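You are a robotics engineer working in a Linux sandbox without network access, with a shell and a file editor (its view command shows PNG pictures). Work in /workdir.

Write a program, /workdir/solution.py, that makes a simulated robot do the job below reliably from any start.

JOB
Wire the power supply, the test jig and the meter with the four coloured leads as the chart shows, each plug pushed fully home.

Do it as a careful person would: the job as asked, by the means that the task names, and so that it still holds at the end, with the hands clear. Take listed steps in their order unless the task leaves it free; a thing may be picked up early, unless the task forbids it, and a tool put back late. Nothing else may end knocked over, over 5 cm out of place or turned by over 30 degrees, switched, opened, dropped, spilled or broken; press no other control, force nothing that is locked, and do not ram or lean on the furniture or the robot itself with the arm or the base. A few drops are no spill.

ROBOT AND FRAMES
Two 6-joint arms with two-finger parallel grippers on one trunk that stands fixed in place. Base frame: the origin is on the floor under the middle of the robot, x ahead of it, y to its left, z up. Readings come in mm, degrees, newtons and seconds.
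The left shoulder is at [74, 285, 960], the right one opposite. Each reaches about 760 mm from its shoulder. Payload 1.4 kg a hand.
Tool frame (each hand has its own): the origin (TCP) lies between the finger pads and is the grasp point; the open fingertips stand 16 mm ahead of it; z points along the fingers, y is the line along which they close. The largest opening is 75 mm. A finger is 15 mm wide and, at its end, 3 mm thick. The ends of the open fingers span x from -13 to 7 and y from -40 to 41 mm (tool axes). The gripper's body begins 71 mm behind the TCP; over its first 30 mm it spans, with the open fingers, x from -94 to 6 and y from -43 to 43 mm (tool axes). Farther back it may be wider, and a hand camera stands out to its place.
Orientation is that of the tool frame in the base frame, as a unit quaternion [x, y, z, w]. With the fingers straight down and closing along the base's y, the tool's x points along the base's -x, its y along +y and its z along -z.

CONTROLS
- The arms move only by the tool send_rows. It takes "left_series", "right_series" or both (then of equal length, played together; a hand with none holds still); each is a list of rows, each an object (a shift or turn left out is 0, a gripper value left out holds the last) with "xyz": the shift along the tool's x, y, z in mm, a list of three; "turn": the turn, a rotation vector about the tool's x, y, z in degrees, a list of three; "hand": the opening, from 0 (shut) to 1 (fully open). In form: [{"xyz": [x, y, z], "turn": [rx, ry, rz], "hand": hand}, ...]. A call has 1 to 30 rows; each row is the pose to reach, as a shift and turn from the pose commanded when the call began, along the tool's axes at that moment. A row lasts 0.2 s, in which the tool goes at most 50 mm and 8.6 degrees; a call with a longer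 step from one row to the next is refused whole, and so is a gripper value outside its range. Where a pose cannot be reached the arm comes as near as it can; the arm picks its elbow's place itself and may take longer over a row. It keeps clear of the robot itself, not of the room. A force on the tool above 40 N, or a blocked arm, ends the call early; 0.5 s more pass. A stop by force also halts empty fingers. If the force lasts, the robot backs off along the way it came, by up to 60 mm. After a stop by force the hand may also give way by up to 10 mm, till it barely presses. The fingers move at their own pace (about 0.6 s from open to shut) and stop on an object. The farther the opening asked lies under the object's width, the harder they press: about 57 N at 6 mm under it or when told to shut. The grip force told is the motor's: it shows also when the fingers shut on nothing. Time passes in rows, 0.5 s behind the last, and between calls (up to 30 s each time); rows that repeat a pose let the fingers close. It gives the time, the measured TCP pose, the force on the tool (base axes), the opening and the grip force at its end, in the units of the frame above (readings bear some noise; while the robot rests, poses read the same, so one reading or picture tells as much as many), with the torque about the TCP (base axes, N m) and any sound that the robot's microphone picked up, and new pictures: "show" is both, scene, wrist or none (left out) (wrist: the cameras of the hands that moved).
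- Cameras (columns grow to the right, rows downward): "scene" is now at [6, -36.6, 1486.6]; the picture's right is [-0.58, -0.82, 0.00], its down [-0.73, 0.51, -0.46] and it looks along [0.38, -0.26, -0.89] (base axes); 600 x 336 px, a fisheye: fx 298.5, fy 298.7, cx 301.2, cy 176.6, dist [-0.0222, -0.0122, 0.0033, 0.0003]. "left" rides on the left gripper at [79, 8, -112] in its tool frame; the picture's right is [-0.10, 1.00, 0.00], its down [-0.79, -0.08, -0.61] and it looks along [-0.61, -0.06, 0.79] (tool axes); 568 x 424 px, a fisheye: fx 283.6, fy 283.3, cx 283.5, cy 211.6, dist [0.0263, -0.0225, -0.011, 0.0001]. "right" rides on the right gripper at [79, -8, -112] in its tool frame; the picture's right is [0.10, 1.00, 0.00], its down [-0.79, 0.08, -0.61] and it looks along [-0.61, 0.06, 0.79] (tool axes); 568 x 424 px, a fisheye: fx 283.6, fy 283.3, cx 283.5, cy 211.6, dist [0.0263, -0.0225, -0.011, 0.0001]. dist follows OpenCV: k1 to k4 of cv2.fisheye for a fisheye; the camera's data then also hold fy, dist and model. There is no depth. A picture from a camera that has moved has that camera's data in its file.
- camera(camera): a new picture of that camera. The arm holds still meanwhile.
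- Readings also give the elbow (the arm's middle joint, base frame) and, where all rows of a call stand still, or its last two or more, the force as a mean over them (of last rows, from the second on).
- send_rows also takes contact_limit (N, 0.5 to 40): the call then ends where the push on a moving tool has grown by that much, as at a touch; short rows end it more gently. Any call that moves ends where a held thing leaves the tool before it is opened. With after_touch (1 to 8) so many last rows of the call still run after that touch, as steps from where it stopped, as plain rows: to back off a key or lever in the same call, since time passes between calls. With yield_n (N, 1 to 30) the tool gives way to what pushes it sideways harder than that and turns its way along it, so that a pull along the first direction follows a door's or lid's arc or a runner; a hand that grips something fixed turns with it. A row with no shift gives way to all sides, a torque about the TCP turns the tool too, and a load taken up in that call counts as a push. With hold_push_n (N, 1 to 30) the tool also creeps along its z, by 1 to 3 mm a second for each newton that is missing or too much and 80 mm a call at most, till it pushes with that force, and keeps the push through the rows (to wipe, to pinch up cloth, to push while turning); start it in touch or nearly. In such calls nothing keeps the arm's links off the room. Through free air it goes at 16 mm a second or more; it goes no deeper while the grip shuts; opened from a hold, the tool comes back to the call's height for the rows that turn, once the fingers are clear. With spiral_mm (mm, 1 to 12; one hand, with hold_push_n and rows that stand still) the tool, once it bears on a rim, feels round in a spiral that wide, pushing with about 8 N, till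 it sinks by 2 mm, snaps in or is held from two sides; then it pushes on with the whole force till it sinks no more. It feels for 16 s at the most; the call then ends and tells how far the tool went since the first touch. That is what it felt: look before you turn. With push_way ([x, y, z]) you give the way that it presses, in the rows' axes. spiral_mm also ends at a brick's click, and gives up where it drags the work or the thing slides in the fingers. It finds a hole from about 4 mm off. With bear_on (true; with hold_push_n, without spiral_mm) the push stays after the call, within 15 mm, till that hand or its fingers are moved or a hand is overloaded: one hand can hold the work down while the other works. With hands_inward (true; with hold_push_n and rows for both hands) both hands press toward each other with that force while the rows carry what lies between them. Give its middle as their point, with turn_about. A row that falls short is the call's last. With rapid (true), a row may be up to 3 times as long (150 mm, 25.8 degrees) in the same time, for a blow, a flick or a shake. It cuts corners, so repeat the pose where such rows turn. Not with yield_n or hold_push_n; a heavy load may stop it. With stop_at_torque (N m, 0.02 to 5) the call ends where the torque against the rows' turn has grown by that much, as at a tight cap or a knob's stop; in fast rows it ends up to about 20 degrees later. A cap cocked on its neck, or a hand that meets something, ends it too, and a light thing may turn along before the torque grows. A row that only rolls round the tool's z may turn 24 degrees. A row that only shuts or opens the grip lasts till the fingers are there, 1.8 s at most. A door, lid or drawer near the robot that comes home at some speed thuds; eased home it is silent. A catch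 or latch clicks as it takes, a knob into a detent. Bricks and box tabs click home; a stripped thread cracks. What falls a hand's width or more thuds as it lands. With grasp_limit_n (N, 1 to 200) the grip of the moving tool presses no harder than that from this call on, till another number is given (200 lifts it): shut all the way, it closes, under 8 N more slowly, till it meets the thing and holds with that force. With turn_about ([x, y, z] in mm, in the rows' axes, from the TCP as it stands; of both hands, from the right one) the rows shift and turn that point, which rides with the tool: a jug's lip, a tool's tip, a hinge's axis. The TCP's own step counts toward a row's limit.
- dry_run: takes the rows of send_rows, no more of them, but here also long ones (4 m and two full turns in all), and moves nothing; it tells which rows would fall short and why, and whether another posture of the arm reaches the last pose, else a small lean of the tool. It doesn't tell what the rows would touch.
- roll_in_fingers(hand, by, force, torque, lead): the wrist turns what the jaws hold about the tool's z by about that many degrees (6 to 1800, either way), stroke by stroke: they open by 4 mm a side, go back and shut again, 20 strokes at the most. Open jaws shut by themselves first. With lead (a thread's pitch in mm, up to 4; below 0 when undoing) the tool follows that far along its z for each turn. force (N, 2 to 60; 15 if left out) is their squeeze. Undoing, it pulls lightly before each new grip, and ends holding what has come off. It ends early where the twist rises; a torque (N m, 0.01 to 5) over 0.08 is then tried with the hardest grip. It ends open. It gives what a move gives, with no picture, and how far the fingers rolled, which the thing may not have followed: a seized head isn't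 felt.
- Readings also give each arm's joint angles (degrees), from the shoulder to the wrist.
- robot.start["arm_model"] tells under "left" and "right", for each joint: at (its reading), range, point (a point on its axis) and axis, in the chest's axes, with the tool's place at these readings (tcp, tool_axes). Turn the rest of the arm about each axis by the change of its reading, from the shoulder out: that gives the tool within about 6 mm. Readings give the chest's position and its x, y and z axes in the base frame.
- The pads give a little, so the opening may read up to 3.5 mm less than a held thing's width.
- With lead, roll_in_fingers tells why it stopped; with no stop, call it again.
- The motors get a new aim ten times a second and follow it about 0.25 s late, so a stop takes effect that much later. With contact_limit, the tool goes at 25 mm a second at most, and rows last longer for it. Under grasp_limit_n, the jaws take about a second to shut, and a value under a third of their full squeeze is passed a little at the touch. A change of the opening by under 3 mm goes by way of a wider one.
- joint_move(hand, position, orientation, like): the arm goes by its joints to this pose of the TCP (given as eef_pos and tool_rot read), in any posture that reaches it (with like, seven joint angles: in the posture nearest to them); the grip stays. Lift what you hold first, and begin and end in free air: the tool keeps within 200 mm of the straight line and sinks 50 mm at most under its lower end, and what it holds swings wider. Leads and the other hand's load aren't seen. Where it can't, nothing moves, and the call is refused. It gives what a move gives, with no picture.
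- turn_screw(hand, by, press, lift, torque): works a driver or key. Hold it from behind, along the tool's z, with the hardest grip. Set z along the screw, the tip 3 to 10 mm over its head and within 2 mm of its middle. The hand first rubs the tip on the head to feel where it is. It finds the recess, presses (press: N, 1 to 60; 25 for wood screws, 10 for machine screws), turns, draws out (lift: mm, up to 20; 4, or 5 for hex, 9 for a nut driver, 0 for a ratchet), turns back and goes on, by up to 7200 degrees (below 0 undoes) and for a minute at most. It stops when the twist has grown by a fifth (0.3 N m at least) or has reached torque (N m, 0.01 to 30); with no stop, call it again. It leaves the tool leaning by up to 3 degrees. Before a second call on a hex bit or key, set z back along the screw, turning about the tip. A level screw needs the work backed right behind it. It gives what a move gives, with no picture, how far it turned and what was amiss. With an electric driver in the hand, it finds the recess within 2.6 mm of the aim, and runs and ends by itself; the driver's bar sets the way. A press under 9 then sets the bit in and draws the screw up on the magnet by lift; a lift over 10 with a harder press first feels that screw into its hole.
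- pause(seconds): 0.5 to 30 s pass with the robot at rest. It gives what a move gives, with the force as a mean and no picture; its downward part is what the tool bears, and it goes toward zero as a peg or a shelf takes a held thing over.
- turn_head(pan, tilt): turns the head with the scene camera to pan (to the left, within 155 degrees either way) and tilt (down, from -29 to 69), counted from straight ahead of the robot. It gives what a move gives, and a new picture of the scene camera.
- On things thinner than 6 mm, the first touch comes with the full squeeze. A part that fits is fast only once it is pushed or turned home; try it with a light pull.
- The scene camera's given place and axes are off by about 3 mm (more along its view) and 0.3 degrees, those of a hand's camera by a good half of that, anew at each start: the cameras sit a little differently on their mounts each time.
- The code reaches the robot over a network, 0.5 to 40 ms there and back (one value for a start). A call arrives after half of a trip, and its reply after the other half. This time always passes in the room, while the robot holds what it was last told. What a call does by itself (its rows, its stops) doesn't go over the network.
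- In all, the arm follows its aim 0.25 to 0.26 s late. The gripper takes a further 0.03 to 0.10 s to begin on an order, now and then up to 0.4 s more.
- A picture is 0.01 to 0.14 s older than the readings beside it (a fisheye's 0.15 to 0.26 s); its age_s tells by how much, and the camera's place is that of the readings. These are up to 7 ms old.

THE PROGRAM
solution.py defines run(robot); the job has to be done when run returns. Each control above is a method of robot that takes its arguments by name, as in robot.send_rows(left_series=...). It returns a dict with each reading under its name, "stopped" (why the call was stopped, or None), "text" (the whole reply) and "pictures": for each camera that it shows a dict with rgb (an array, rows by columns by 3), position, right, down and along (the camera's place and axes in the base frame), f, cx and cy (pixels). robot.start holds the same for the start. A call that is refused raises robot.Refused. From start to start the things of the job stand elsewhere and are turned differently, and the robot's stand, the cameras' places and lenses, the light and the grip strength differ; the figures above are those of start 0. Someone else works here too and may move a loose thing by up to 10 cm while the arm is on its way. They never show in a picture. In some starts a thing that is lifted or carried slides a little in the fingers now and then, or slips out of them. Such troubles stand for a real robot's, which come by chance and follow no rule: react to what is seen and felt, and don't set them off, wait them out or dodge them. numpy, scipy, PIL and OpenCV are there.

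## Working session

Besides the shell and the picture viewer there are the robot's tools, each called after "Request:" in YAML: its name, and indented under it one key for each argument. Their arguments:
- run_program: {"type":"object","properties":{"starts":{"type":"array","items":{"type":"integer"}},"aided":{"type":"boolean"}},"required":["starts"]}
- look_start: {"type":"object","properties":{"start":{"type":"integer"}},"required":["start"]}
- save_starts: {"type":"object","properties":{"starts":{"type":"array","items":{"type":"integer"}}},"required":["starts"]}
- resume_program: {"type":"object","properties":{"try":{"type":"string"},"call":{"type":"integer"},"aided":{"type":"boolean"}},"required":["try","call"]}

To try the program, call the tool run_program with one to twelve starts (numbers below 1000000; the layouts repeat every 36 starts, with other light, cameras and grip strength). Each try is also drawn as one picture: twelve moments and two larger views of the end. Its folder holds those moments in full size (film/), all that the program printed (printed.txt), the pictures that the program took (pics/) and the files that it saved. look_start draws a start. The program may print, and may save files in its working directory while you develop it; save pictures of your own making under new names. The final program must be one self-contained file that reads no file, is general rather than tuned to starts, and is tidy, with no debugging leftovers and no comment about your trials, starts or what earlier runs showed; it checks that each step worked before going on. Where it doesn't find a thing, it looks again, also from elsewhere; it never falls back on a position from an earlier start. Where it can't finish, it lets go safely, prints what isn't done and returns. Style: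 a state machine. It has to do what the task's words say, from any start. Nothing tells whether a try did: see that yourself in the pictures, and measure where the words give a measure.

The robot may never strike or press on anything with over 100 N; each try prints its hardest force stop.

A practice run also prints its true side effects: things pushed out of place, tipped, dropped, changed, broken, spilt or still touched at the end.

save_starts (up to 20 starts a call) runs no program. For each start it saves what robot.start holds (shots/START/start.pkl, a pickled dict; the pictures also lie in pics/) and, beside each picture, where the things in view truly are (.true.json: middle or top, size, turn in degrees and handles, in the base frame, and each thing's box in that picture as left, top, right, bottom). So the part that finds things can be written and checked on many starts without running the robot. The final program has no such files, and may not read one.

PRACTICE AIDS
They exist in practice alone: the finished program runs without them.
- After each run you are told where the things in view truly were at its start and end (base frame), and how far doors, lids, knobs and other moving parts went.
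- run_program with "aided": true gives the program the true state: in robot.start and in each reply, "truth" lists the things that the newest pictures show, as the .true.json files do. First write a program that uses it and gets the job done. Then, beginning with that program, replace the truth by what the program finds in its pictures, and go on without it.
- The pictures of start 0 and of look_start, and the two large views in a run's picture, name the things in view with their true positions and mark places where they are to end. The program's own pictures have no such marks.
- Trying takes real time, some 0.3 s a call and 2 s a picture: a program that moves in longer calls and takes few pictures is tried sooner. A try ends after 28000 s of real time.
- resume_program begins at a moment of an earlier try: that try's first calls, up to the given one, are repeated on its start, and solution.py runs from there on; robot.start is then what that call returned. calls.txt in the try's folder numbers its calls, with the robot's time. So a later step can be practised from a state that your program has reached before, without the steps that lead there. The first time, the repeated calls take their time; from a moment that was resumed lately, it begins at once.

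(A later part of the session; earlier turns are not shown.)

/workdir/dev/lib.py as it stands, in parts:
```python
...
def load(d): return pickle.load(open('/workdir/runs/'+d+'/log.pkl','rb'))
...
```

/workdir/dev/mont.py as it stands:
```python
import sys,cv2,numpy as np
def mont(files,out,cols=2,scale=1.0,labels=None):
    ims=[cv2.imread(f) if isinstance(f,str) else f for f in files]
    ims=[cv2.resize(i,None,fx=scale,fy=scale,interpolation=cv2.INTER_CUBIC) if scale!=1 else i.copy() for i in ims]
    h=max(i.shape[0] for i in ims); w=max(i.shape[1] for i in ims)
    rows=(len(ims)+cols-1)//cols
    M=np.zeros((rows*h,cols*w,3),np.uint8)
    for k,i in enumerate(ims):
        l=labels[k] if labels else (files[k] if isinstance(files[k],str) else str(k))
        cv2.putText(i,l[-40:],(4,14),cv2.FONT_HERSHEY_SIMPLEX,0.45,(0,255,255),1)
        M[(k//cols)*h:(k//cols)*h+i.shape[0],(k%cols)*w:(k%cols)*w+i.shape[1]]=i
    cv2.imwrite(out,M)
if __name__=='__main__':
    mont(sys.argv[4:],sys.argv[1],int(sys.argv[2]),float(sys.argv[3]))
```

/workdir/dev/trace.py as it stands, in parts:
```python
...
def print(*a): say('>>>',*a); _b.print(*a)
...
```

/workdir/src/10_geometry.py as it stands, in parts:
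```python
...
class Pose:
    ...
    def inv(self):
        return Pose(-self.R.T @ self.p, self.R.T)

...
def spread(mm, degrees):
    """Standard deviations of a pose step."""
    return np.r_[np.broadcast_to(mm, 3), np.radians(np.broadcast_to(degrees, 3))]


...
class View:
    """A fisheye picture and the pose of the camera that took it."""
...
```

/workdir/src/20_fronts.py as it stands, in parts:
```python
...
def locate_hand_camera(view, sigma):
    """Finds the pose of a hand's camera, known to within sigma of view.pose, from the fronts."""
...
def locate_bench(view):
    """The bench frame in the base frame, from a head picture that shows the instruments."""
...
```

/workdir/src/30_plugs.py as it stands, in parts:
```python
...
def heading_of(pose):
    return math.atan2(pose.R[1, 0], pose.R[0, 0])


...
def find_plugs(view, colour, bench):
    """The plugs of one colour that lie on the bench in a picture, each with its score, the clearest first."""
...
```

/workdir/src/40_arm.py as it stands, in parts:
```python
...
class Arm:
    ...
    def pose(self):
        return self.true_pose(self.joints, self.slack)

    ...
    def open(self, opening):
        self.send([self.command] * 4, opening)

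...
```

```bash
cd /workdir && cat src/10_geometry.py src/30_plugs.py
```

```text
"""Wires the power supply, the test jig and the meter with the four leads, as the wiring chart shows.

The head camera finds the instruments and the loose plugs. The arms' own readings are too rough for the sockets, so
every hand picture of the instruments' fronts corrects a model of that arm. One plug at a time is then taken from
behind, measured in the fingers, aimed by eye and pressed with a growing force until it snaps home.

The state machine is the class Job at the end. Lengths are in mm, forces in N and angles in radians unless said.
"""

import collections
import enum
import functools
import itertools
import math

import cv2
import numpy as np
from scipy.ndimage import gaussian_filter1d, map_coordinates
from scipy.spatial.transform import Rotation

EX, EY, EZ = np.eye(3)


# --------------------------------------------------------------------------- geometry

def rot(vector):
    """Rotation matrix of a rotation vector in radians."""
    x, y, z = vector
    angle = math.sqrt(x * x + y * y + z * z)
    k = np.array([[0.0, -z, y], [z, 0.0, -x], [-y, x, 0.0]])
    if angle < 1e-8:
        return np.eye(3) + k
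    return np.eye(3) + math.sin(angle) / angle * k + (1 - math.cos(angle)) / angle ** 2 * k @ k


def rotvec(matrix):
    return Rotation.from_matrix(matrix).as_rotvec()


def unit(vectors):
    return vectors / np.maximum(np.linalg.norm(vectors, axis=-1, keepdims=True), 1e-12)


def orthonormal(matrix):
    u, _, vt = np.linalg.svd(matrix)
    return u @ vt


class Pose:
    """A rigid placement: position p in mm and axes R as columns."""

    def __init__(self, p=(0.0, 0.0, 0.0), R=None):
        self.p = np.array(p, float)
        self.R = np.eye(3) if R is None else np.array(R, float)

    def __matmul__(self, other):
        return Pose(self.p + self.R @ other.p, self.R @ other.R)

    def __call__(self, points):
        return np.asarray(points, float) @ self.R.T + self.p

    def inv(self):
        return Pose(-self.R.T @ self.p, self.R.T)

    def moved(self, step):
        """Shifted by step[:3] and turned about its own origin by step[3:], both in the outer axes."""
        return Pose(self.p + step[:3], rot(step[3:]) @ self.R)

    def shifted(self, shift):
        return Pose(self.p + shift, self.R)

    def step_to(self, other):
        return np.r_[other.p - self.p, rotvec(other.R @ self.R.T)]


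def spread(mm, degrees):
    """Standard deviations of a pose step."""
    return np.r_[np.broadcast_to(mm, 3), np.radians(np.broadcast_to(degrees, 3))]


def fit_pose(pose, residuals, prior, sigma, scale=0.5, rounds=5):
    """Robust least squares for a pose that is known to lie within sigma of the prior.

    Gives the pose, its residuals and the information matrix of the residuals alone.
    """
    probe = spread(0.02, 0.005)
    for _ in range(rounds):
        error = residuals(pose)
        jacobian = np.stack([(residuals(pose.moved(d)) - error) / d.sum() for d in np.diag(probe)], axis=1)
        weighted = jacobian.T / (scale ** 2 + error ** 2)
        information = weighted @ jacobian
        pull = weighted @ error + prior.step_to(pose) / sigma ** 2
        pose = pose.moved(-np.linalg.solve(information + np.diag(sigma ** -2.0), pull))
    return pose, residuals(pose), information


class View:
    """A fisheye picture and the pose of the camera that took it."""

    FIELD = math.radians(62)

    def __init__(self, picture, pose=None):
        self.rgb = np.asarray(picture["rgb"], np.float32)
        self.grey = self.rgb.mean(axis=2)
        self.focal = np.array([picture["f"], picture.get("fy", picture["f"])])
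        self.centre = np.array([picture["cx"], picture["cy"]])
        self.dist = np.asarray(picture.get("dist", np.zeros(4)), float)
        axes = orthonormal(np.array([picture["right"], picture["down"], picture["along"]], float).T)
        self.told = Pose(picture["position"], axes)
        self.pose = pose or self.told
        self.located = False
        self.maps = None
        self.blind = np.zeros(self.grey.shape, np.uint8)

    def _stretch(self, angle):
        k, a = self.dist, angle * angle
        return 1 + a * (k[0] + a * (k[1] + a * (k[2] + a * k[3])))

    def project(self, points, pose=None):
        pose = pose or self.pose
        local = (np.asarray(points, float) - pose.p) @ pose.R
        radius = np.maximum(np.hypot(local[..., 0], local[..., 1]), 1e-9)
        angle = np.arctan2(radius, local[..., 2])
        stretch = self._stretch(np.minimum(angle, 1.3))
        return self.centre + self.focal * local[..., :2] * (angle * stretch / radius)[..., None]

    def rays(self, pixels, pose=None):
        flat = (np.asarray(pixels, float) - self.centre) / self.focal
        radius = np.maximum(np.linalg.norm(flat, axis=-1), 1e-9)
        angle = radius
        for _ in range(6):
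            angle = radius / self._stretch(angle)
        local = np.concatenate([flat * (np.sin(angle) / radius)[..., None], np.cos(angle)[..., None]], axis=-1)
        return local @ (pose or self.pose).R.T

    def on_level(self, pixels, height):
        """Where the rays through these pixels meet a level plane."""
        rays = self.rays(pixels)
        return self.pose.p + rays * ((height - self.pose.p[2]) / np.minimum(rays[..., 2], -1e-3))[..., None]

    def covers(self, pixels, margin=4):
        size = np.array(self.grey.shape[::-1])
        inside = ((pixels >= margin) & (pixels < size - margin - 1)).all(axis=-1)
        return inside & (np.linalg.norm((pixels - self.centre) / self.focal, axis=-1) < self.FIELD)

    def block(self, corners):
        """Marks what lies behind the convex body with these corners as hidden."""
        cv2.fillConvexPoly(self.blind, cv2.convexHull(np.rint(self.project(corners)).astype(np.int32)), 1)

    def shows(self, pixels):
        return self.covers(pixels) & (sample(self.blind, pixels) == 0)

    def flatten(self, image, origin, across, down, size):
        """The image as it would look on a plane, with the plane's points and which of them are in view."""
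        columns, rows = np.meshgrid(np.arange(size[0]), np.arange(size[1]))
        points = np.asarray(origin, float) + columns[..., None] * across + rows[..., None] * down
        pixels = self.project(points).astype(np.float32)
        flat = cv2.remap(image, pixels[..., 0], pixels[..., 1], cv2.INTER_LINEAR, borderMode=cv2.BORDER_REPLICATE)
        return flat, points, self.shows(pixels)


def sample(image, pixels):
    return map_coordinates(image, [pixels[..., 1], pixels[..., 0]], order=1, mode="nearest")


def find_edges(image, pixels, normals, reach):
    """The steepest rise of the image along each normal within reach pixels: its place and its slope."""
    offsets = np.arange(-reach - 2, reach + 2.01, 0.5)
    line = pixels[:, None] + offsets[None, :, None] * normals[:, None]
    sideways = normals[:, None, ::-1] * [1, -1]
    profile = sum(sample(image, line + k * sideways) for k in (-1, 0, 1)) / 3
    slope = 2 * gaussian_filter1d(profile, 1.6, axis=1, order=1)
    best = slope[:, 4:-4].argmax(axis=1) + 4
    before, peak, after = (slope[np.arange(len(best)), best + k] for k in (-1, 0, 1))
    fraction = np.clip(0.5 * (before - after) / np.minimum(before - 2 * peak + after, -1e-9), -1, 1)
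    found = pixels + (offsets[best] + 0.5 * fraction)[:, None] * normals
    return found, np.where((peak >= before) & (peak >= after), peak, 0.0)


def edge_normals(view, points, tangents, toward, pose=None):
    """Pixels of edge points and the unit normals of the edges in the picture, on the side of toward."""
    pixels = view.project(points, pose)
    normals = unit(view.project(points + 0.3 * tangents, pose) - pixels)[:, ::-1] * [1, -1]
    side = ((view.project(points + 0.3 * toward, pose) - pixels) * normals).sum(axis=1)
    return pixels, normals * np.where(side < 0, -1, 1)[:, None]


# --------------------------------------------------------------------------- the plugs
# Plug frame: the origin is the middle of the body's front face, x runs along the pin.

BODY_LENGTH, HALF_WIDTH, BEVEL, PIN_LENGTH, SLEEVE_LENGTH = 26.0, 6.15, 0.8, 16.0, 10.0
BODY_CENTRE = np.array([-BODY_LENGTH / 2, 0.0, 0.0])
BODY_HALF = np.array([BODY_LENGTH / 2, HALF_WIDTH, HALF_WIDTH])
BODY_BOUNDS = BODY_CENTRE + (BODY_HALF + 1.5) * list(itertools.product((-1, 1), repeat=3))
PIN_TIP = PIN_LENGTH * EX
HOME = -2.0    # the bench's x at which the body's front stands when the plug is home


def body_edges():
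    """Points along the twelve edges of a plug's body, their tangents and the normals of the faces beside them."""
    edges, core = [], BODY_HALF - BEVEL
    for along in range(3):
        a, b = [axis for axis in range(3) if axis != along]
        for sign_a, sign_b in itertools.product((-1, 1), repeat=2):
            first, second, tangent = sign_a * np.eye(3)[a], sign_b * np.eye(3)[b], np.eye(3)[along]
            for share in np.linspace(-0.85, 0.85, 12 if along == 0 else 6):
                edges.append((BODY_CENTRE + core * (first + second + share * tangent), tangent, first, second))
    return tuple(np.array(column) for column in zip(*edges))


BODY_EDGES = body_edges()


def outline(eye):
    """The body's outline from an eye in the plug frame: points, tangents and outward normals."""
    points, tangents, first, second = BODY_EDGES
    sight = eye - points
    rim = (sight * first).sum(axis=1) * (sight * second).sum(axis=1) < 0
    outward = unit(np.cross(tangents[rim], sight[rim]))
    outward *= np.sign((outward * (first + second)[rim]).sum(axis=1))[:, None]
    points = points[rim] + BEVEL * outward
    sleeve = np.linspace(-BODY_LENGTH - SLEEVE_LENGTH - 10, -BODY_LENGTH, 8)[:, None] * EX
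    misses = np.linalg.norm(np.cross(unit(eye - points)[:, None], sleeve - points[:, None]), axis=2)
    clear = (misses > np.linspace(2.5, 4.2, 8)).all(axis=1)
    return points[clear], tangents[rim][clear], outward[clear]


def colour_maps(view):
    """For each lead's colour, a map that is near 0 on the bare bench and near 1 on that colour."""
    if view.maps is None:
        spots = np.array([[x, y, 0.0] for x in np.arange(-260, -10, 12) for y in np.arange(-420, 421, 12)])
        pixels = view.project(spots)
        values = view.rgb[tuple(np.rint(pixels[view.covers(pixels)]).astype(int).T[::-1])].reshape(-1, 3)
        if len(values) < 20:
            values = view.rgb[::8, ::8].reshape(-1, 3)
        light = values[values.sum(axis=1) >= np.median(values.sum(axis=1))]
        red, green, blue = np.moveaxis(np.log(view.rgb / np.median(light, axis=0) + 0.08), -1, 0)
        view.maps = {"red": (red - green) / 1.1,
                     "blue": (blue - red) / 1.1,
                     "yellow": (green - blue) / 1.3,
                     "black": -np.maximum(np.maximum(red, green), blue) / 1.2}
    return view.maps


def fit_plug(view, colour, guess, sigma, reaches=(4, 2.5, 1.5)):
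    """Draws a guess, good to sigma in its own axes, onto the body's outline. Gives the pose and the share found."""
    change = Pose()
    for reach in reaches:
        pose = guess @ change
        points, tangents, outward = outline(pose.inv()(view.pose.p))
        pixels, normals = edge_normals(view, pose(points), tangents @ pose.R.T, -outward @ pose.R.T)
        found, slope = find_edges(colour_maps(view)[colour], pixels, normals, reach)
        visible = view.shows(pixels)
        good = visible & (slope > 0.04)
        if good.sum() < 8:
            return pose, 0.0
        change, error, _ = fit_pose(
            change, lambda trial: ((view.project((guess @ trial)(points)) - found) * normals).sum(axis=1)[good],
            Pose(), sigma, scale=0.3 * reach)
    return guess @ change, (np.abs(error) < 0.8).sum() / visible.sum()


def lying(x, y, heading):
    return Pose((x, y, HALF_WIDTH), rot(heading * EZ))


def heading_of(pose):
    return math.atan2(pose.R[1, 0], pose.R[0, 0])


def laid_flat(pose):
    return lying(*pose.p[:2], heading_of(pose))


def likeness(view, colour):
    """A colour's map for finding plugs. Black is told from its surroundings, since shade and gloss both change it."""
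    maps = colour_maps(view)
    if colour != "black":
        return np.maximum(maps[colour], -0.1)
    darkness = cv2.morphologyEx(cv2.GaussianBlur(maps["black"], (0, 0), 0.5), cv2.MORPH_TOPHAT, np.ones((35, 35)))
    tint = np.max([maps[other] for other in maps if other != "black"], axis=0)
    return 1.6 * darkness * np.clip(1.5 - 3 * tint, 0, 1)


def lead_map(view, spared=None):
    """Where a picture shows any lead but the spared one."""
    maps = dict(colour_maps(view))
    darkness = cv2.GaussianBlur(-np.log(view.rgb + 10).min(axis=2) / 1.2, (0, 0), 0.6)
    maps["black"] = cv2.morphologyEx(darkness, cv2.MORPH_TOPHAT, np.ones((19, 19)))
    shown = np.max([image for colour, image in maps.items() if colour != spared], axis=0) > 0.33
    if spared is not None:
        others = np.max([image for colour, image in maps.items() if colour not in (spared, "black")], axis=0) > 0.33
        own = ((maps[spared] > 0.33) & ~(others & (spared == "black"))).astype(np.uint8)
        shown &= cv2.dilate(own, np.ones((5, 5), np.uint8)) == 0
    return shown.astype(np.float32)


def lanes(rear, front, inner, outer):
    """Points, one to each square millimetre, on two strips on either side of a plug's axis."""
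    return np.array([(x, side * y, 0.0) for x in np.arange(rear, front) for y in np.arange(inner, outer)
                     for side in (-1, 1)])


def match_plug(view, image, centre, hidden):
    """The lying plug that best explains a patch of colour near this point, and how well it does."""
    grain = np.linalg.norm(centre - view.pose.p) / view.focal[0]    # mm to a pixel
    margin = max(2.0, 1.2 * grain)
    offsets = np.arange(-12, 12.1, 2.0) / grain
    shifts = np.stack(np.meshgrid(offsets, offsets), axis=-1).reshape(-1, 1, 2)
    sleeve = (-BODY_LENGTH - np.array([3.0, 6.0, 9.0, 12.0, 16.0, 20.0]))[:, None] * EX
    ahead = np.array([5.0, 9.0, 19.0, 22.0, 25.0])[:, None] * EX
    best = (-np.inf, None)
    for heading in np.radians(np.arange(0, 360, 7.5)):
        pose = lying(*(centre - rot(heading * EZ) @ BODY_CENTRE)[:2], heading)
        points, _, outward = outline(pose.inv()(view.pose.p))
        inner, outer, behind, before = (view.project(pose(spots)) + shifts for spots in
                                        (points - margin * outward, points + margin * outward, sleeve, ahead))
        contrast = np.clip(sample(image, inner) - sample(image, outer), -0.2, 0.7)
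        contrast = np.sort(np.where(sample(hidden, inner) > 0.5, np.maximum(contrast, 0.25), contrast), axis=1)
        score = (contrast.mean(axis=1) + contrast[:, :len(points) // 3].mean(axis=1)) / 2
        score += 0.2 * np.clip(sample(image, behind).mean(axis=1) - sample(image, before).mean(axis=1), -0.5, 0.5)
        if score.max() > best[0]:
            middle = view.on_level(view.project(centre) + shifts[score.argmax(), 0], HALF_WIDTH)
            best = (score.max(), pose.shifted(middle - centre))
    return best


def on_bench(points, bench):
    """Whether these points lie on the free part of the bench, before the instruments and the things beside them."""
    x, y = points[..., 0], np.abs(points[..., 1])
    return (bench(points)[..., 0] > 215) & (y < 640) & (x < np.where(y > 410, -45, -8))


def find_plugs(view, colour, bench):
    """The plugs of one colour that lie on the bench in a picture, each with its score, the clearest first."""
    pitch = 1.5
    image = likeness(view, colour)
    flat, points, seen = view.flatten(np.minimum(image, 0.75), (10, 750, HALF_WIDTH), -pitch * EY, -pitch * EX,
                                      (1000, 270))
    radius = pitch * np.hypot(*np.mgrid[-18:19, -18:19])
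    core, around = (cv2.filter2D(flat, -1, (mask / mask.sum()).astype(np.float32))
                    for mask in (radius < 6.1, (radius > 20) & (radius < 27)))
    blob = core - around
    peaks = (blob == cv2.dilate(blob, np.ones((13, 13)))) & (blob > 0.18) & seen & on_bench(points, bench)
    centres = points[peaks][np.argsort(-blob[peaks])][:10]
    hidden = lead_map(view, colour)
    found = []
    for score, pose in sorted((match_plug(view, image, centre, hidden) for centre in centres), key=lambda m: -m[0]):
        centre = pose(BODY_CENTRE)
        if on_bench(centre, bench) and all(np.linalg.norm(centre - other(BODY_CENTRE)) > 18 for _, other in found):
            found.append((score, pose))
    return found
```

```bash
cd /workdir && ls runs/037_start6063/ && cat runs/037_start6063/printed.txt && ls runs/037_start6063/pics | tr '\n' ' ' && cat dev/trace.py dev/show.py dev/mk.sh dev/resume.py
```

```text
calls.txt
film
film.png
pics
printed.txt
solution.py
yellow plug for VOLT: not where it was seen
yellow plug for VOLT: not where it was seen
yellow plug for VOLT: not where it was seen
yellow plug for VOLT: not where it was seen
yellow plug for VOLT: not where it was seen
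Not done: the yellow lead is not home in VOLT.
000_left.json 000_left.png 000_right.json 000_right.png 000_scene.json 000_scene.png 004_scene.json 004_scene.png 007_left.json 007_left.png 010_left.json 010_left.png 012_left.json 012_left.png 018_right.json 018_right.png 021_right.json 021_right.png 023_right.json 023_right.png 027_scene.json 027_scene.png 031_left.json 031_left.png 036_left.json 036_left.png 045_left.json 045_left.png 047_left.json 047_left.png 051_left.json 051_left.png 055_left.json 055_left.png 061_left.json 061_left.png 065_left.json 065_left.png 082_left.json 082_left.png 086_scene.json 086_scene.png 089_left.json 089_left.png 094_left.json 094_left.png 100_left.json 100_left.png 102_left.json 102_left.png 106_left.json 106_left.png 109_left.json 109_left.png 112_left.json 112_left.png 129_left.json 129_left.png 132_scene.json 132_scene.png 135_left.json 135_left.png 145_left.json 145_left.png 164_left.json 164_left.png 168_left.json 168_left.png 178_left.json 178_left.png 181_left.json 181_left.png 184_left.json 184_left.png 187_left.json 187_left.png 201_left.json 201_left.png 205_scene.json 205_scene.png 209_right.json 209_right.png 292_right.json 292_right.png 300_right.json 300_right.png 305_right.json 305_right.png 310_right.json 310_right.png 312_right.json 312_right.png 316_right.json 316_right.png 319_right.json 319_right.png 334_right.json 334_right.png 337_scene.json 337_scene.png 340_right.json 340_right.png 485_right.json 485_right.png 494_right.json 494_right.png 498_right.json 498_right.png 506_right.json 506_right.png 508_right.json 508_right.png 511_right.json 511_right.png 526_right.json 526_right.png 529_scene.json 529_scene.png 532_right.json 532_right.png 536_right.json 536_right.png 545_right.json 545_right.png 547_right.json 547_right.png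 550_right.json 550_right.png 566_right.json 566_right.png 569_scene.json 569_scene.png 572_right.json 572_right.png 576_right.json 576_right.png 584_right.json 584_right.png 653_right.json 653_right.png 663_right.json 663_right.png 667_right.json 667_right.png 673_right.json 673_right.png 675_right.json 675_right.png 678_right.json 678_right.png 694_right.json 694_right.png 697_scene.json 697_scene.png 700_right.json 700_right.png 704_right.json 704_right.png 716_right.json 716_right.png 719_right.json 719_right.png 725_right.json 725_right.png 733_right.json 733_right.png 735_scene.json 735_scene.png 738_right.json 738_right.png 741_right.json 741_right.png 743_scene.json 743_scene.png 746_right.json 746_right.png 749_right.json 749_right.png 751_scene.json 751_scene.png 754_right.json 754_right.png 757_right.json 757_right.png 759_scene.json 759_scene.png 762_right.json 762_right.png 765_right.json 765_right.png 767_scene.json 767_scene.png 771_left.json 771_left.png 774_left.json 774_left.png 777_left.json 777_left.png 782_right.json 782_right.png 785_right.json 785_right.png 788_right.json 788_right.png 791_right.json 791_right.png import time as _time, traceback as _tb, builtins as _b
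_out=open('trace.txt','w')
def say(*a): _b.print(*a,file=_out,flush=True)
def print(*a): say('>>>',*a); _b.print(*a)
_J=[None]
def _f(x,n=1): return '['+' '.join('%.*f'%(n,v) for v in np.ravel(x))+']'
def _truth(job):
    for n,k,r in LOG[::-1]:
        if r.get('truth'): return r['truth']
    return []
_step=Job.step
def _step2(self,state):
    _J[0]=self; i0=len(LOG); t0=_time.process_time()
    say('==',state.name,self.colour,self.socket,self.arm and self.arm.side,'i',i0)
    nxt=_step(self,state)
    for i in range(i0,len(LOG)):
        n,k,r=LOG[i]; r['job']=dict(seated=set(self.seated),latched=set(self.latched),sounds=dict(self.link.sounds),state=state.name,colour=self.colour,socket=self.socket,held=self.held and (self.held.p,self.held.R),plug=self.plug and (self.plug.p,self.plug.R))
        if n in('send_rows','joint_move'):
            ex=[l[:150] for l in r['text'].split('\n') if not l.startswith(('left_','right_','chest','head','t:','stops so','left joints','right joints','heard: snap'))]
            if ex: say('   !',i,ex)
    a=self.arm
    if state.name=='SURVEY': say('   loose',{c:[_f(np.r_[p.p[:2],math.degrees(heading_of(p))],0) for p in ps] for c,ps in self.loose.items()})
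    if state.name=='AIM' and self.view is not None: say('   clutter %.0f'%self.clutter(self.leads(),self.plug,BESIDE_PLUG),'behind %.0f'%self.clutter(self.leads(self.colour),self.plug,BEHIND_PLUG),'lean %.0f'%math.degrees(math.asin(self.view.tool.R[0,2])))
    if state.name=='SHIFT': say('   shifted to',_f(np.r_[self.plug.p[:2],math.degrees(heading_of(self.plug))],0))
    if state.name=='START': say('   bench',self.bench and self.bench.p)
    if state.name in('APPROACH','CATCH','PRESS'): say('   tip',_f(self.tip(a.pose)),'seen',_f(getattr(self,'seen',0)),'open',a.told('opening'))
    if state.name=='GRASP' and self.held: say('   held',_f((GRIP@self.held).p),'open',a.told('opening'))
    return nxt
Job.step=_step2
_fp=fit_plug
def fit_plug(vs,c,P,*a,**k):
    Q,s=_fp(vs,c,P,*a,**k); d=P.inv()@Q
    say('   fit_plug',c,_f(Q.p),'hd %.0f'%math.degrees(heading_of(Q)),'d',_f(d.p),_f(np.degrees(rotvec(d.R))),'share %.2f'%s,'loc',vs.located); note(P=(Q.p,Q.R),c=c); return Q,s
_fh=fit_held
def fit_held(v,c,P,*a,**k):
    o=_fh(v,c,P,*a,**k); d=P.inv()@o[0]
    say('   fit_held',c,'tip',_f(d(PIN_TIP)-PIN_TIP),'pitch %.1f'%np.degrees(rotvec(d.R))[1],_f(o[1],2),'loc',v.located); note(P=(o[0].p,o[0].R),c=c); return o
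_fps=find_plugs
def find_plugs(v,c,b):
    o=_fps(v,c,b); say('   find',c,' '.join('%.2f'%s+_f(np.r_[p.p[:2],math.degrees(heading_of(p))],0) for s,p in o[:5])); return o
_press=Arm.press
def _press2(self,p,F,*a):
    ok=_press(self,p,F,*a); say('     F',F,ok,_f(_J[0].tip(self.pose)),self.link.reply.get('heard','')); return ok
Arm.press=_press2
_look3=Arm.look
def _look4(self,*a,**k):
    before=self.pose; v=_look3(self,*a,**k); j=_J[0]
    say('     look',len(LOG)-1,v.located,_f(before.step_to(v.tool)*[1,1,1,57.3,57.3,57.3]),('tip '+_f(j.tip(v.tool))) if j.held and j.mouth and j.holding() else ''); return v
Arm.look=_look4
_sg=seat_gap
def seat_gap(v,s,r):
    g=_sg(v,s,r); say('   gap',s,g if g is None else round(float(g),1),v.located); note(socket=s); return g
_lt=Arm.lower_to
def _lt2(self,goal,*a,**k):
    i=len(LOG); ok=_lt(self,goal,*a,**k); say('   lower',ok,len(LOG)-i,_f(self.pose.p-goal.p)); return ok
Arm.lower_to=_lt2
def run(robot):
    try: Job(robot).run()
    except Exception: say(_tb.format_exc()); raise
    finally: savelog()
exec(open('/workdir/dev/lib.py').read())
# show.py run i1 i2 ... : nearest picture at/after each call index
L=load(sys.argv[1]); ims=[]
for a in sys.argv[2:]:
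    for i in range(int(a),len(L)):
        ps=L[i][2].get('pictures') or {}
        if ps:
            cam,p=list(ps.items())[0]; im=np.asarray(p['rgb'])
            if cam=='scene': im=cv2.resize(im[110:300,120:480],None,fx=568/360,fy=568/360,interpolation=cv2.INTER_CUBIC); im=np.vstack([im,np.zeros((424-len(im),568,3),np.uint8)])
            else: im=im[::-1,::-1]
            im=bgr(im); cv2.putText(im,'%d %s'%(i,L[i][2].get('job',{}).get('state','')),(5,18),0,0.6,(0,255,255),2); ims.append(im); break
n=min(3,len(ims)) if len(ims)!=4 else 2
while len(ims)%n: ims.append(np.zeros_like(ims[0]))
cv2.imwrite('/workdir/v/a.png',np.vstack([np.hstack(ims[k:k+n]) for k in range(0,len(ims),n)]))
#!/bin/bash
cd /workdir; cat src/[0-9]*.py dev/hook.py "$@" > solution.py; python3 -m py_compile solution.py
exec(open('/workdir/dev/lib.py').read())
# resume.py RUN CALL STATE : builds solution.py that goes on after that call
import subprocess,re
L=load(sys.argv[1]); i=int(sys.argv[2]); S=L[0][2]
j=[r['job'] for _,_,r in L[:i+1] if 'job' in r][-1]
if 'seated' not in j:
    done={r['job']['socket'] for _,_,r in L[:i+1] if 'snap' in str(r.get('heard'))}
    j=dict(seated=done,latched=done,sounds={s:sum(s in str(r.get('heard')) for _,_,r in L[:i+1]) for s in('snap','pop')})
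st={k:v for k,v in S.items() if k not in('pictures','truth')}
st['pictures']={c:dict(p,rgb=np.zeros((4,4,3),np.uint8)) for c,p in S['pictures'].items()}
data=pickle.dumps((st,L[i][2]['state'],{k:j[k] for k in('seated','latched','sounds')}),0)
open('/workdir/dev/_resume.py','w').write('''
class _R:
    def __init__(s,r,st): s._r=r; s.start=st
    def __getattr__(s,n): return getattr(s._r,n)
def run(robot):
    st,A,j=pickle.loads(%r)
    job=Job(_R(robot,st)); job.seated,job.latched=set(j['seated']),set(j['latched']); job.link.sounds.update(j['sounds'])
    for a in job.link.arms:
        s=A[a.side]; a.bench=job.bench=Pose(*s['bench']); a.errors=s['errors']; a.friction.band=s['band']; a.friction.bias=s['bias']
        a.covariance=s.get('cov',a.covariance*0.03); a.middle=s.get('middle',0.0); a.adrift=True
    job.link.call('pause',seconds=0.5)
    for a in job.link.arms: a.recover()
    job.start=lambda: State.%s
    try:
        if '_extra' in globals(): _extra(job)
        job.run()
    except Exception: say(_tb.format_exc()); raise
    finally: savelog()
'''%(data,sys.argv[3]))
subprocess.run(['/workdir/dev/mk.sh','dev/trace.py','dev/_resume.py']+sys.argv[4:])
```

```bash
cd /workdir && python3 - <<'E'
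import cv2,numpy as np
ims=[]
for n in ['700_right','704_right','716_right','719_right','725_right','733_right']:
    im=cv2.imread(f'runs/037_start6063/pics/{n}.png')[::-1,::-1].copy(); cv2.putText(im,n,(5,18),0,0.6,(0,255,255),2); ims.append(im)
cv2.imwrite('v/a.png',np.vstack([np.hstack(ims[:3]),np.hstack(ims[3:])]))
E
sed -n 695,745p runs/037_start6063/calls.txt | cut -c1-160; cat dev/lib.py dev/hook.py
```

```text
695 731.5 s send_rows
696 731.5 s camera
697 735.6 s send_rows
698 736.6 s turn_head
699 736.7 s dry_run
700 741.0 s send_rows
701 741.0 s camera
702 741.5 s dry_run
703 744.5 s send_rows
704 744.5 s camera
705 748.5 s send_rows
706 749.5 s turn_head
707 749.7 s dry_run
708 754.0 s send_rows
709 754.0 s camera
710 754.4 s dry_run
711 757.4 s send_rows
712 757.4 s camera
713 761.5 s send_rows
714 762.5 s turn_head
715 762.7 s dry_run
716 767.0 s send_rows
717 767.0 s camera
718 767.4 s dry_run
719 770.3 s send_rows
720 770.3 s camera
721 774.5 s send_rows
722 775.5 s turn_head
723 775.6 s dry_run
724 779.7 s send_rows
725 780.4 s joint_move
726 780.4 s camera
727 780.5 s dry_run
728 783.2 s send_rows
729 783.2 s camera
730 783.3 s dry_run
731 785.8 s send_rows
732 785.8 s camera
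733 787.8 s send_rows
734 791.9 s send_rows
735 791.9 s dry_run
736 797.0 s send_rows
737 797.0 s camera
738 797.1 s dry_run
739 799.8 s send_rows
740 799.8 s camera
741 799.8 s dry_run
742 802.5 s send_rows
743 802.5 s camera
744 802.6 s dry_run
745 806.3 s send_rows
import glob,pickle,sys,time
sys.path.insert(0,'/workdir/dev')
for _f in sorted(glob.glob('/workdir/src/[0-9]*.py')): exec(compile(open(_f).read(),_f,'exec'))
from mont import mont
np.set_printoptions(precision=2,suppress=True,linewidth=200)
def load(d): return pickle.load(open('/workdir/runs/'+d+'/log.pkl','rb'))
def pics(log,cam): return [r['pictures'][cam] for n,k,r in log if cam in r.get('pictures',{})]
def bgr(i): return np.ascontiguousarray(np.clip(i,0,255).astype(np.uint8)[...,::-1])
def views(L,side=None):
    out=[]
    for i,(n,k,r) in enumerate(L):
        if 'view' in r and (side is None or k['camera']==side):
            v=View(r['pictures'][k['camera']],Pose(*r['view'][:2])); v.located=r['view'][2]; v.state=r['state']; v.side=k['camera']; v.i=i; v.note=r.get('note',{}); v.truth=r.get('truth')
            v.mount=Pose(*r['state'][v.side]['mount']); v.tool=v.pose@v.mount.inv(); out.append(v)
            v.opening=[x for _,_,x in L[:i+1] if v.side+'_opening' in x][-1][v.side+'_opening']
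            for sd in (-1,1): v.block(v.tool((FINGER+v.opening/2*EY)*[1,sd,1]))
    return out
def crop(v,c,w,h,z,marks=(),lines=(),flip=True):
    x0,y0=int(round(c[0]-w/2)),int(round(c[1]-h/2))
    A=np.array([[z,0,-x0*z+z/2-.5],[0,z,-y0*z+z/2-.5]],float)
    im=bgr(cv2.warpAffine(v.rgb,A,(int(w*z),int(h*z)),flags=cv2.INTER_CUBIC))
    T=lambda p:tuple(int(round(a*8)) for a in A@[p[0],p[1],1])
    for pts,col in marks:
        for p in np.reshape(pts,(-1,2)): cv2.circle(im,T(p),14,col,-1,cv2.LINE_AA,3)
    for pts,col in lines:
        for a,b in zip(pts[:-1],pts[1:]): cv2.line(im,T(a),T(b),col,1,cv2.LINE_AA,3)
    return im[::-1,::-1].copy() if flip else im
def grid_img(v,frame,a,b,ra,rb,res,step=10,gamma=1.0):
    """plane through frame.p with axes a (right), b (up) in frame coordinates"""
    A=frame.R@a; Bv=frame.R@b
    o=frame.p+A*ra[0]+Bv*rb[1]; size=(int((ra[1]-ra[0])/res),int((rb[1]-rb[0])/res))
    im=v.flatten(v.rgb,o,A*res,-Bv*res,size)[0]; im=bgr(255*(im/255)**gamma)
    for x in range(int(math.ceil(ra[0]/step))*step,int(ra[1]),step):
        cv2.putText(im,str(x),(int((x-ra[0])/res)-8,size[1]-4),0,0.35,(0,0,255),1)
        for y in range(int(math.ceil(rb[0]/step))*step,int(rb[1]),step):
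            cv2.circle(im,(int(round((x-ra[0])/res)),int(round((rb[1]-y)/res))),1,(0,255,0) if x==0 or y==0 else (0,0,255),-1)
    for y in range(int(math.ceil(rb[0]/step))*step,int(rb[1]),step): cv2.putText(im,str(y),(0,int((rb[1]-y)/res)+4),0,0.35,(0,0,255),1)
    return im
def plug_crop(v,c,P,w=100,h=70,z=4,maps=False):
    pts,tg,ow=outline(P.inv()(v.pose.p))
    u=v
    if maps:
        import copy; u=copy.copy(v); u.rgb=np.repeat(colour_maps(v)[c][...,None],3,2)*170+30
    return crop(u,v.project(P(BODY_CENTRE)),w,h,z,[(v.project(P(pts)),(0,255,0)),(v.project(P(PIN_TIP)),(255,0,255))])
import pickle
LOG=[]
_call=Link.call
def _logged(self,name,**kw):
    r=_call(self,name,**kw)
    d=dict(r)
    d['state']={a.side:dict(q=a.joints.copy(),pose=(a.pose.p,a.pose.R),errors=a.errors.copy(),cov=a.covariance.copy(),middle=a.middle,band=a.friction.band.copy(),bias=a.friction.bias.copy(),bench=(a.bench.p,a.bench.R),mount=(a.mount.p,a.mount.R)) for a in self.arms}
    if not LOG: LOG.append(('start',{},self.robot.start))
    LOG.append((name,kw,d)); return r
_send=Arm.send
def _send2(self,*a,**k):
    ok=_send(self,*a,**k); LOG[-1][2]['lag']=(self.side,self.lag,ok); return ok
Arm.send=_send2
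Link.call=_logged
_look=Arm.look
def _look2(self,*a,**k):
    v=_look(self,*a,**k); LOG[-1][2]['view']=(v.pose.p,v.pose.R,v.located); return v
Arm.look=_look2
def note(**k): LOG[-1][2].setdefault('note',{}).update(k)
def savelog(): pickle.dump(LOG,open('log.pkl','wb'))
np.set_printoptions(precision=2,suppress=True,linewidth=200)
def begin(robot):
    link=Link(robot)
    for a in link.arms: a.go(Pose([200,a.sign*520,1000],tool_axes(a.sign*0.8,0)),speed=200)
    v=View(link.call('turn_head',pan=0,tilt=55)['pictures']['scene']); B=locate_bench(v)
    for a in link.arms: a.bench=B
    return link,B
```

View /workdir/v/a.png

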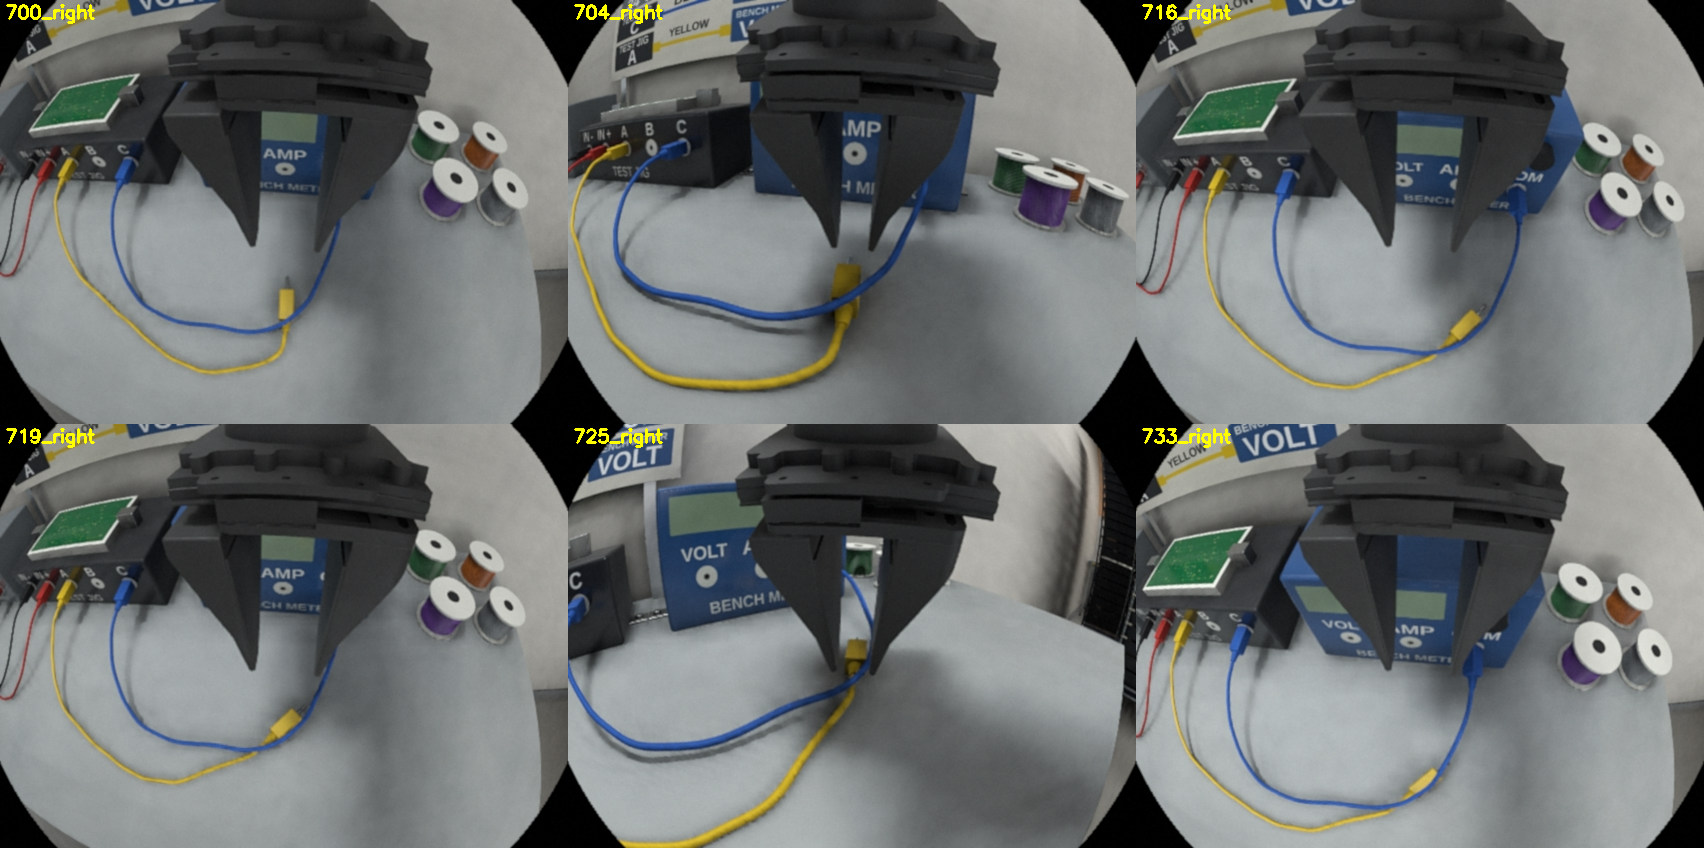

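```bash
cd /workdir && cat src/20_fronts.py | sed -n 1,146p; cat runs/037_start6063/pics/733_right.json
```

```text
# --------------------------------------------------------------------------- the instruments
# Bench frame: the origin lies on the bench under the jig's middle socket, x points into the
# instruments' fronts, y to the left and z up. All that follows is reckoned in this frame.

SOCKET_HEIGHT = 45.0
FOOT_HEIGHT = 2.0
RING_RADIUS = 9.57
SOCKET_Y = {"5 V": 330.0, "0 V": 275.0, "24 V": 220.0,
            "IN -": 100.0, "IN +": 50.0, "A": 0.0, "B": -50.0, "C": -100.0,
            "VOLT": -220.0, "AMP": -275.0, "COM": -330.0}
SOCKETS = np.array([[0.0, y, SOCKET_HEIGHT] for y in SOCKET_Y.values()])
FRONTS = ((180.0, 370.0), (-133.0, 133.0), (-370.0, -180.0))    # the spans in y of power supply, jig and meter
DISPLAYS = ((248.3, 358.8), (-301.7, -191.2))
DISPLAY_Z = (83.9, 116.2)
RING, FOOT, DISPLAY = range(3)


def front_edges():
    """Points on the edges that show on the fronts, the way to their brighter side, and their kind."""
    edges = []
    for centre in SOCKETS:
        for angle in np.arange(16) * np.pi / 8:
            outward = math.cos(angle) * EY + math.sin(angle) * EZ
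            edges.append((centre + RING_RADIUS * outward, -outward, RING))
    for low, high in FRONTS:
        edges += [(y * EY + FOOT_HEIGHT * EZ, -EZ, FOOT) for y in np.arange(low + 12, high - 10, 10)]
    for low, high in DISPLAYS:
        for z, inward in zip(DISPLAY_Z, (EZ, -EZ)):
            edges += [(y * EY + z * EZ, inward, DISPLAY) for y in np.linspace(low + 6, high - 6, 12)]
        for y, inward in ((low, EY), (high, -EY)):
            edges += [(y * EY + z * EZ, inward, DISPLAY) for z in np.linspace(DISPLAY_Z[0] + 5, DISPLAY_Z[1] - 5, 5)]
    return tuple(np.array(column) for column in zip(*edges))


EDGE_POINTS, EDGE_TOWARD, EDGE_KIND = front_edges()


def socket_at(name):
    return np.array([0.0, SOCKET_Y[name], SOCKET_HEIGHT])


class Fix:
    """A camera pose found from the fronts, with the count of the edge points that bear it out."""

    def __init__(self, pose, information, ring_points, other_points):
        self.pose, self.information = pose, information
        self.ring_points, self.other_points = ring_points, other_points
        self.support = ring_points + other_points

    @property
    def sound(self):
        return self.ring_points >= 26 and self.other_points >= 12


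def track_fronts(view, pose, prior, sigma, reaches=(5, 3, 2)):
    """Draws a rough camera pose onto the edges of the fronts."""
    green = view.rgb[..., 1]
    for reach in reaches:
        pixels, normals = edge_normals(view, EDGE_POINTS, np.cross(EDGE_TOWARD, EX), EDGE_TOWARD, pose)
        found, slope = find_edges(green, pixels, normals, reach)
        good = view.covers(pixels) & (slope > 3.0)
        if good.sum() < 20:
            return Fix(pose, np.zeros((6, 6)), 0, 0)
        points, found, normals = EDGE_POINTS[good], found[good], normals[good]
        pose, error, information = fit_pose(
            pose, lambda trial: ((view.project(points, trial) - found) * normals).sum(axis=1),
            prior, sigma, scale=0.25 * reach)
    close = EDGE_KIND[good][np.abs(error) < 0.6]
    return Fix(pose, information, int((close == RING).sum()), int((close != RING).sum()))


def find_rings(view):
    """Pixels of the white socket rings in a hand's picture whose pose is roughly known."""
    flat, points, seen = view.flatten(view.grey, (0, 430, SOCKET_HEIGHT + 70), -EY, -EZ, (860, 140))
    flat = np.log(flat + 15)
    radius = np.hypot(*np.mgrid[-15:16, -15:16])
    masks = ((radius > 3.5) & (radius < 8), radius < 2, (radius > 11.5) & (radius < 14))
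    kernels = [(mask / mask.sum()).astype(np.float32) for mask in masks]
    ring, hole, around = (cv2.filter2D(flat, -1, kernel) for kernel in kernels)
    unevenness = np.sqrt(np.maximum(cv2.filter2D(flat * flat, -1, kernels[0]) - ring * ring, 0))
    score = np.minimum(2 * (ring - hole), ring - around) - unevenness
    peaks = (score == cv2.dilate(score, np.ones((25, 25)))) & (score > 0.08) & seen
    order = np.argsort(-score[peaks])[:14]
    return view.project(points[peaks][order])


def locate_hand_camera(view, sigma):
    """Finds the pose of a hand's camera, known to within sigma of view.pose, from the fronts."""
    prior = view.pose
    rings = find_rings(view)
    rays, bearings = view.rays(rings), unit(SOCKETS - prior.p)
    gate = 3 * (sigma[3:].max() + sigma[:3].max() / np.linalg.norm(SOCKETS - prior.p, axis=1))
    pairs = np.argwhere(np.arccos(np.clip(rays @ bearings.T, -1, 1)) < gate)
    guesses = {}
    for (ring_a, socket_a), (ring_b, socket_b) in itertools.combinations(pairs, 2):
        if ring_a == ring_b or socket_a == socket_b:
            continue
        if any({(ring_a, socket_a), (ring_b, socket_b)} <= matches for matches in guesses):
            continue
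        pose, matches = prior, np.array([(ring_a, socket_a), (ring_b, socket_b)])
        for tolerance in (14, 5):
            pose, _, _ = fit_pose(pose, lambda trial: (view.project(SOCKETS[matches[:, 1]], trial)
                                                       - rings[matches[:, 0]]).ravel(), prior, sigma, 2.0, 3)
            gaps = np.linalg.norm(rings[:, None] - view.project(SOCKETS, pose), axis=2)
            matches = np.argwhere(gaps < tolerance)
            if len(matches) < 2:
                break
        surprise = ((prior.step_to(pose) / sigma) ** 2).sum()
        if len(matches) >= 2 and surprise < 60:
            guesses[frozenset(map(tuple, matches))] = (len(matches) - surprise / 12, pose)
    starts = [pose for _, pose in sorted(guesses.values(), key=lambda guess: -guess[0])[:3]] + [prior]
    fixes = [track_fronts(view, pose, prior, sigma) for pose in starts]
    best = max(fixes, key=lambda fix: fix.support - ((prior.step_to(fix.pose) / sigma) ** 2).sum())
    return best if best.sound else None


def locate_bench(view):
    """The bench frame in the base frame, from a head picture that shows the instruments."""
    pitch = 2.0
    log = np.log(view.rgb + 10)
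    brightness = log.mean(axis=2)
    blobs = np.clip(cv2.GaussianBlur(brightness, (0, 0), 1.3) - cv2.GaussianBlur(brightness, (0, 0), 3.0), -0.1, 0.1)
    greenness = cv2.GaussianBlur(log[..., 1] - log[..., 2], (0, 0), 1.0)
    greenness = np.clip(greenness - np.median(greenness), 0, 0.15)
    displays = np.array([[0, y, np.mean(DISPLAY_Z)] for ends in DISPLAYS for y in np.linspace(*ends, 8)[1:-1]])
    layers = ((blobs, SOCKETS), (0.5 * greenness, displays))
    size, border = (760, 520), (255, 180)
    best = (-np.inf, None)
    for top in np.arange(680.0, 801.0, 10.0):
        flats = [view.flatten(image, (1060, 760, top + points[0, 2]), -pitch * EY, -pitch * EX, size)[0]
                 for image, points in layers]
        for yaw in np.radians(np.arange(-15, 15.1, 1.0)):
            total = 0
            for flat, (_, points) in zip(flats, layers):
                for dx, dy, _ in np.rint(points @ rot(yaw * EZ).T / pitch).astype(int):
                    total = total + flat[border[1] - dx:size[1] - border[1] - dx,
                                         border[0] - dy:size[0] - border[0] - dy]
            row, column = np.unravel_index(total.argmax(), total.shape)
            if total[row, column] > best[0]:
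                origin = (1060 - pitch * (row + border[1]), 760 - pitch * (column + border[0]), top)
                best = (total[row, column], Pose(origin, rot(yaw * EZ)))
    rough = best[1].inv() @ view.pose
    fix = track_fronts(view, rough, rough, spread(15.0, (0.3, 0.05, 1.0)), reaches=(2, 2, 1.5))
    return view.pose @ fix.pose.inv() if fix.ring_points >= 70 and fix.other_points >= 60 else None


{"position": [367.0, -347.2, 1010.5], "right": [-0.0466, 0.9984, 0.0323], "down": [0.8799, 0.0258, 0.4744], "along": [0.4728, 0.0506, -0.8797], "f": 283.6, "cx": 283.5, "cy": 211.6, "fy": 283.3, "dist": [0.0263, -0.0225, -0.011, 0.0001], "model": "fisheye", "age_s": 0.198}
```

```bash
cd /workdir && cat > dev/plain.py <<'E'
exec(open('/workdir/dev/lib.py').read())
import json
from PIL import Image
def pic(run,n):
    p=glob.glob('/workdir/runs/%s/pics/%03d_*.png'%(run,n))[0]; d=json.load(open(p[:-4]+'.json')); d['rgb']=np.asarray(Image.open(p).convert('RGB')); return View(d),p
def bench_of(run): return locate_bench(pic(run,4)[0])
def hand(run,n,B):
    v,p=pic(run,n); v.pose=B.inv()@v.told
    if 'scene' in p: return v
    fix=locate_hand_camera(v,spread(20.0,5.0))
    if fix: v.pose=fix.pose; v.located=True
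    return v
E
python3 - <<'E'
exec(open('/workdir/dev/plain.py').read())
run='037_start6063'; B=bench_of(run); print(B.p)
for n in [697,700,704,716,719,725,733,735,738,741,743,746,749,782,785,788,791]:
    v=hand(run,n,B)
    o=find_plugs(v,'yellow',B)
    print(n,v.located,v.pose.p,' '.join('%.2f'%s+str(np.r_[p.p[:2],math.degrees(heading_of(p))].round(0)) for s,p in o[:3]))
E
grep -n "" runs/037_start6063/calls.txt | sed -n 655,697p | awk '{printf "%s %s %s; ",$1,$2,$4}'
```

```text
[491.96 -54.72 744.14]
697 False [-465.45   50.84  752.02] 0.43[-106. -288.    0.] 0.27[ -32.   -4. -173.]
700 True [-170.58 -298.1   260.87] 0.51[-108. -289.    0.] 0.23[-165. -283.  172.] 0.19[-176. -176.   68.]
704 True [-228.56 -302.13   93.81] 0.49[-109. -286.    7.] 0.23[-169. -164.   60.] 0.23[-175. -280.  165.]
716 True [-159.57 -257.7   262.14] 0.62[-113. -299.  -45.] 0.23[-153. -251.  -53.] 0.17[-199. -164.  105.]
719 True [-176.02 -296.98  261.5 ] 0.58[-114. -297.  -45.] 0.23[-152. -251.  -53.] 0.17[-172. -217.  -53.]
725 True [-251.32 -184.92   90.52] 0.54[-137. -277.  142.] 0.21[-204. -197.  -90.] 0.21[-161. -239.  120.]
733 True [-118.81 -297.63  263.28] 0.29[-106. -308.  -45.] 0.23[-143. -265.  -60.] 0.19[-178. -215.  127.]
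735 False [-465.45   50.84  752.02] 0.28[-101. -308.  -45.]
738 True [-127.54 -119.06  253.37] 0.46[-111. -299.  -53.] 0.21[-147. -245.  -60.] 0.19[-73.  -2.  15.]
741 True [-168.59 -308.7   261.75] 0.26[-110. -307.  -45.] 0.24[-152. -243.  105.] 0.20[-178. -219.  127.]
743 False [-465.45   50.84  752.02] 0.27[-103. -307.  -45.]
746 True [-121.93 -101.79  252.2 ] 0.53[-114. -304.  -53.] 0.19[-152. -237.  -53.] 0.19[-100.    3. -173.]
749 True [-169.07 -308.15  262.25] 0.26[-128. -289.  135.] 0.23[-152. -243.  105.] 0.21[-149. -244.  -53.]
782 True [-171.37   42.63  221.26] 0.22[-28.  -7. 180.] 0.21[-105.  -27. -158.] 0.21[ -69.  -22. -165.]
785 True [-169.99 -117.42  220.01] 0.46[-119. -303.  -53.] 0.21[-115.  -14.   30.] 0.20[-77.   1.  15.]
788 True [-171.59 -336.36  217.87] 0.38[-108. -306.  -45.] 0.23[-146. -249.  -53.] 0.22[-133. -275.  -53.]
791 True [-171.13   -7.27  221.3 ] 0.50[-108. -311.  -45.] 0.24[-105.  -22. -158.] 0.24[ -28.   -4. -173.]
655:655 667.2 send_rows; 656:656 667.2 camera; 657:657 667.9 dry_run; 658:658 667.9 dry_run; 659:659 671.6 send_rows; 660:660 671.6 camera; 661:661 673.3 send_rows; 662:662 675.2 send_rows; 663:663 677.3 send_rows; 664:664 678.8 send_rows; 665:665 680.9 send_rows; 666:666 683.2 send_rows; 667:667 684.7 send_rows; 668:668 687.0 send_rows; 669:669 687.7 joint_move; 670:670 687.7 dry_run; 671:671 691.0 send_rows; 672:672 691.0 camera; 673:673 691.6 dry_run; 674:674 693.8 send_rows; 675:675 693.8 camera; 676:676 694.5 dry_run; 677:677 694.5 dry_run; 678:678 694.5 dry_run; 679:679 699.3 send_rows; 680:680 699.3 camera; 681:681 701.5 send_rows; 682:682 708.4 send_rows; 683:683 710.9 send_rows; 684:684 712.4 send_rows; 685:685 714.7 send_rows; 686:686 714.7 dry_run; 687:687 718.6 send_rows; 688:688 718.6 camera; 689:689 722.7 send_rows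; 690:690 723.7 turn_head; 691:691 723.8 dry_run; 692:692 728.2 send_rows; 693:693 728.2 camera; 694:694 728.6 dry_run; 695:695 731.5 send_rows; 696:696 731.5 camera; 697:697 735.6 send_rows; 
```

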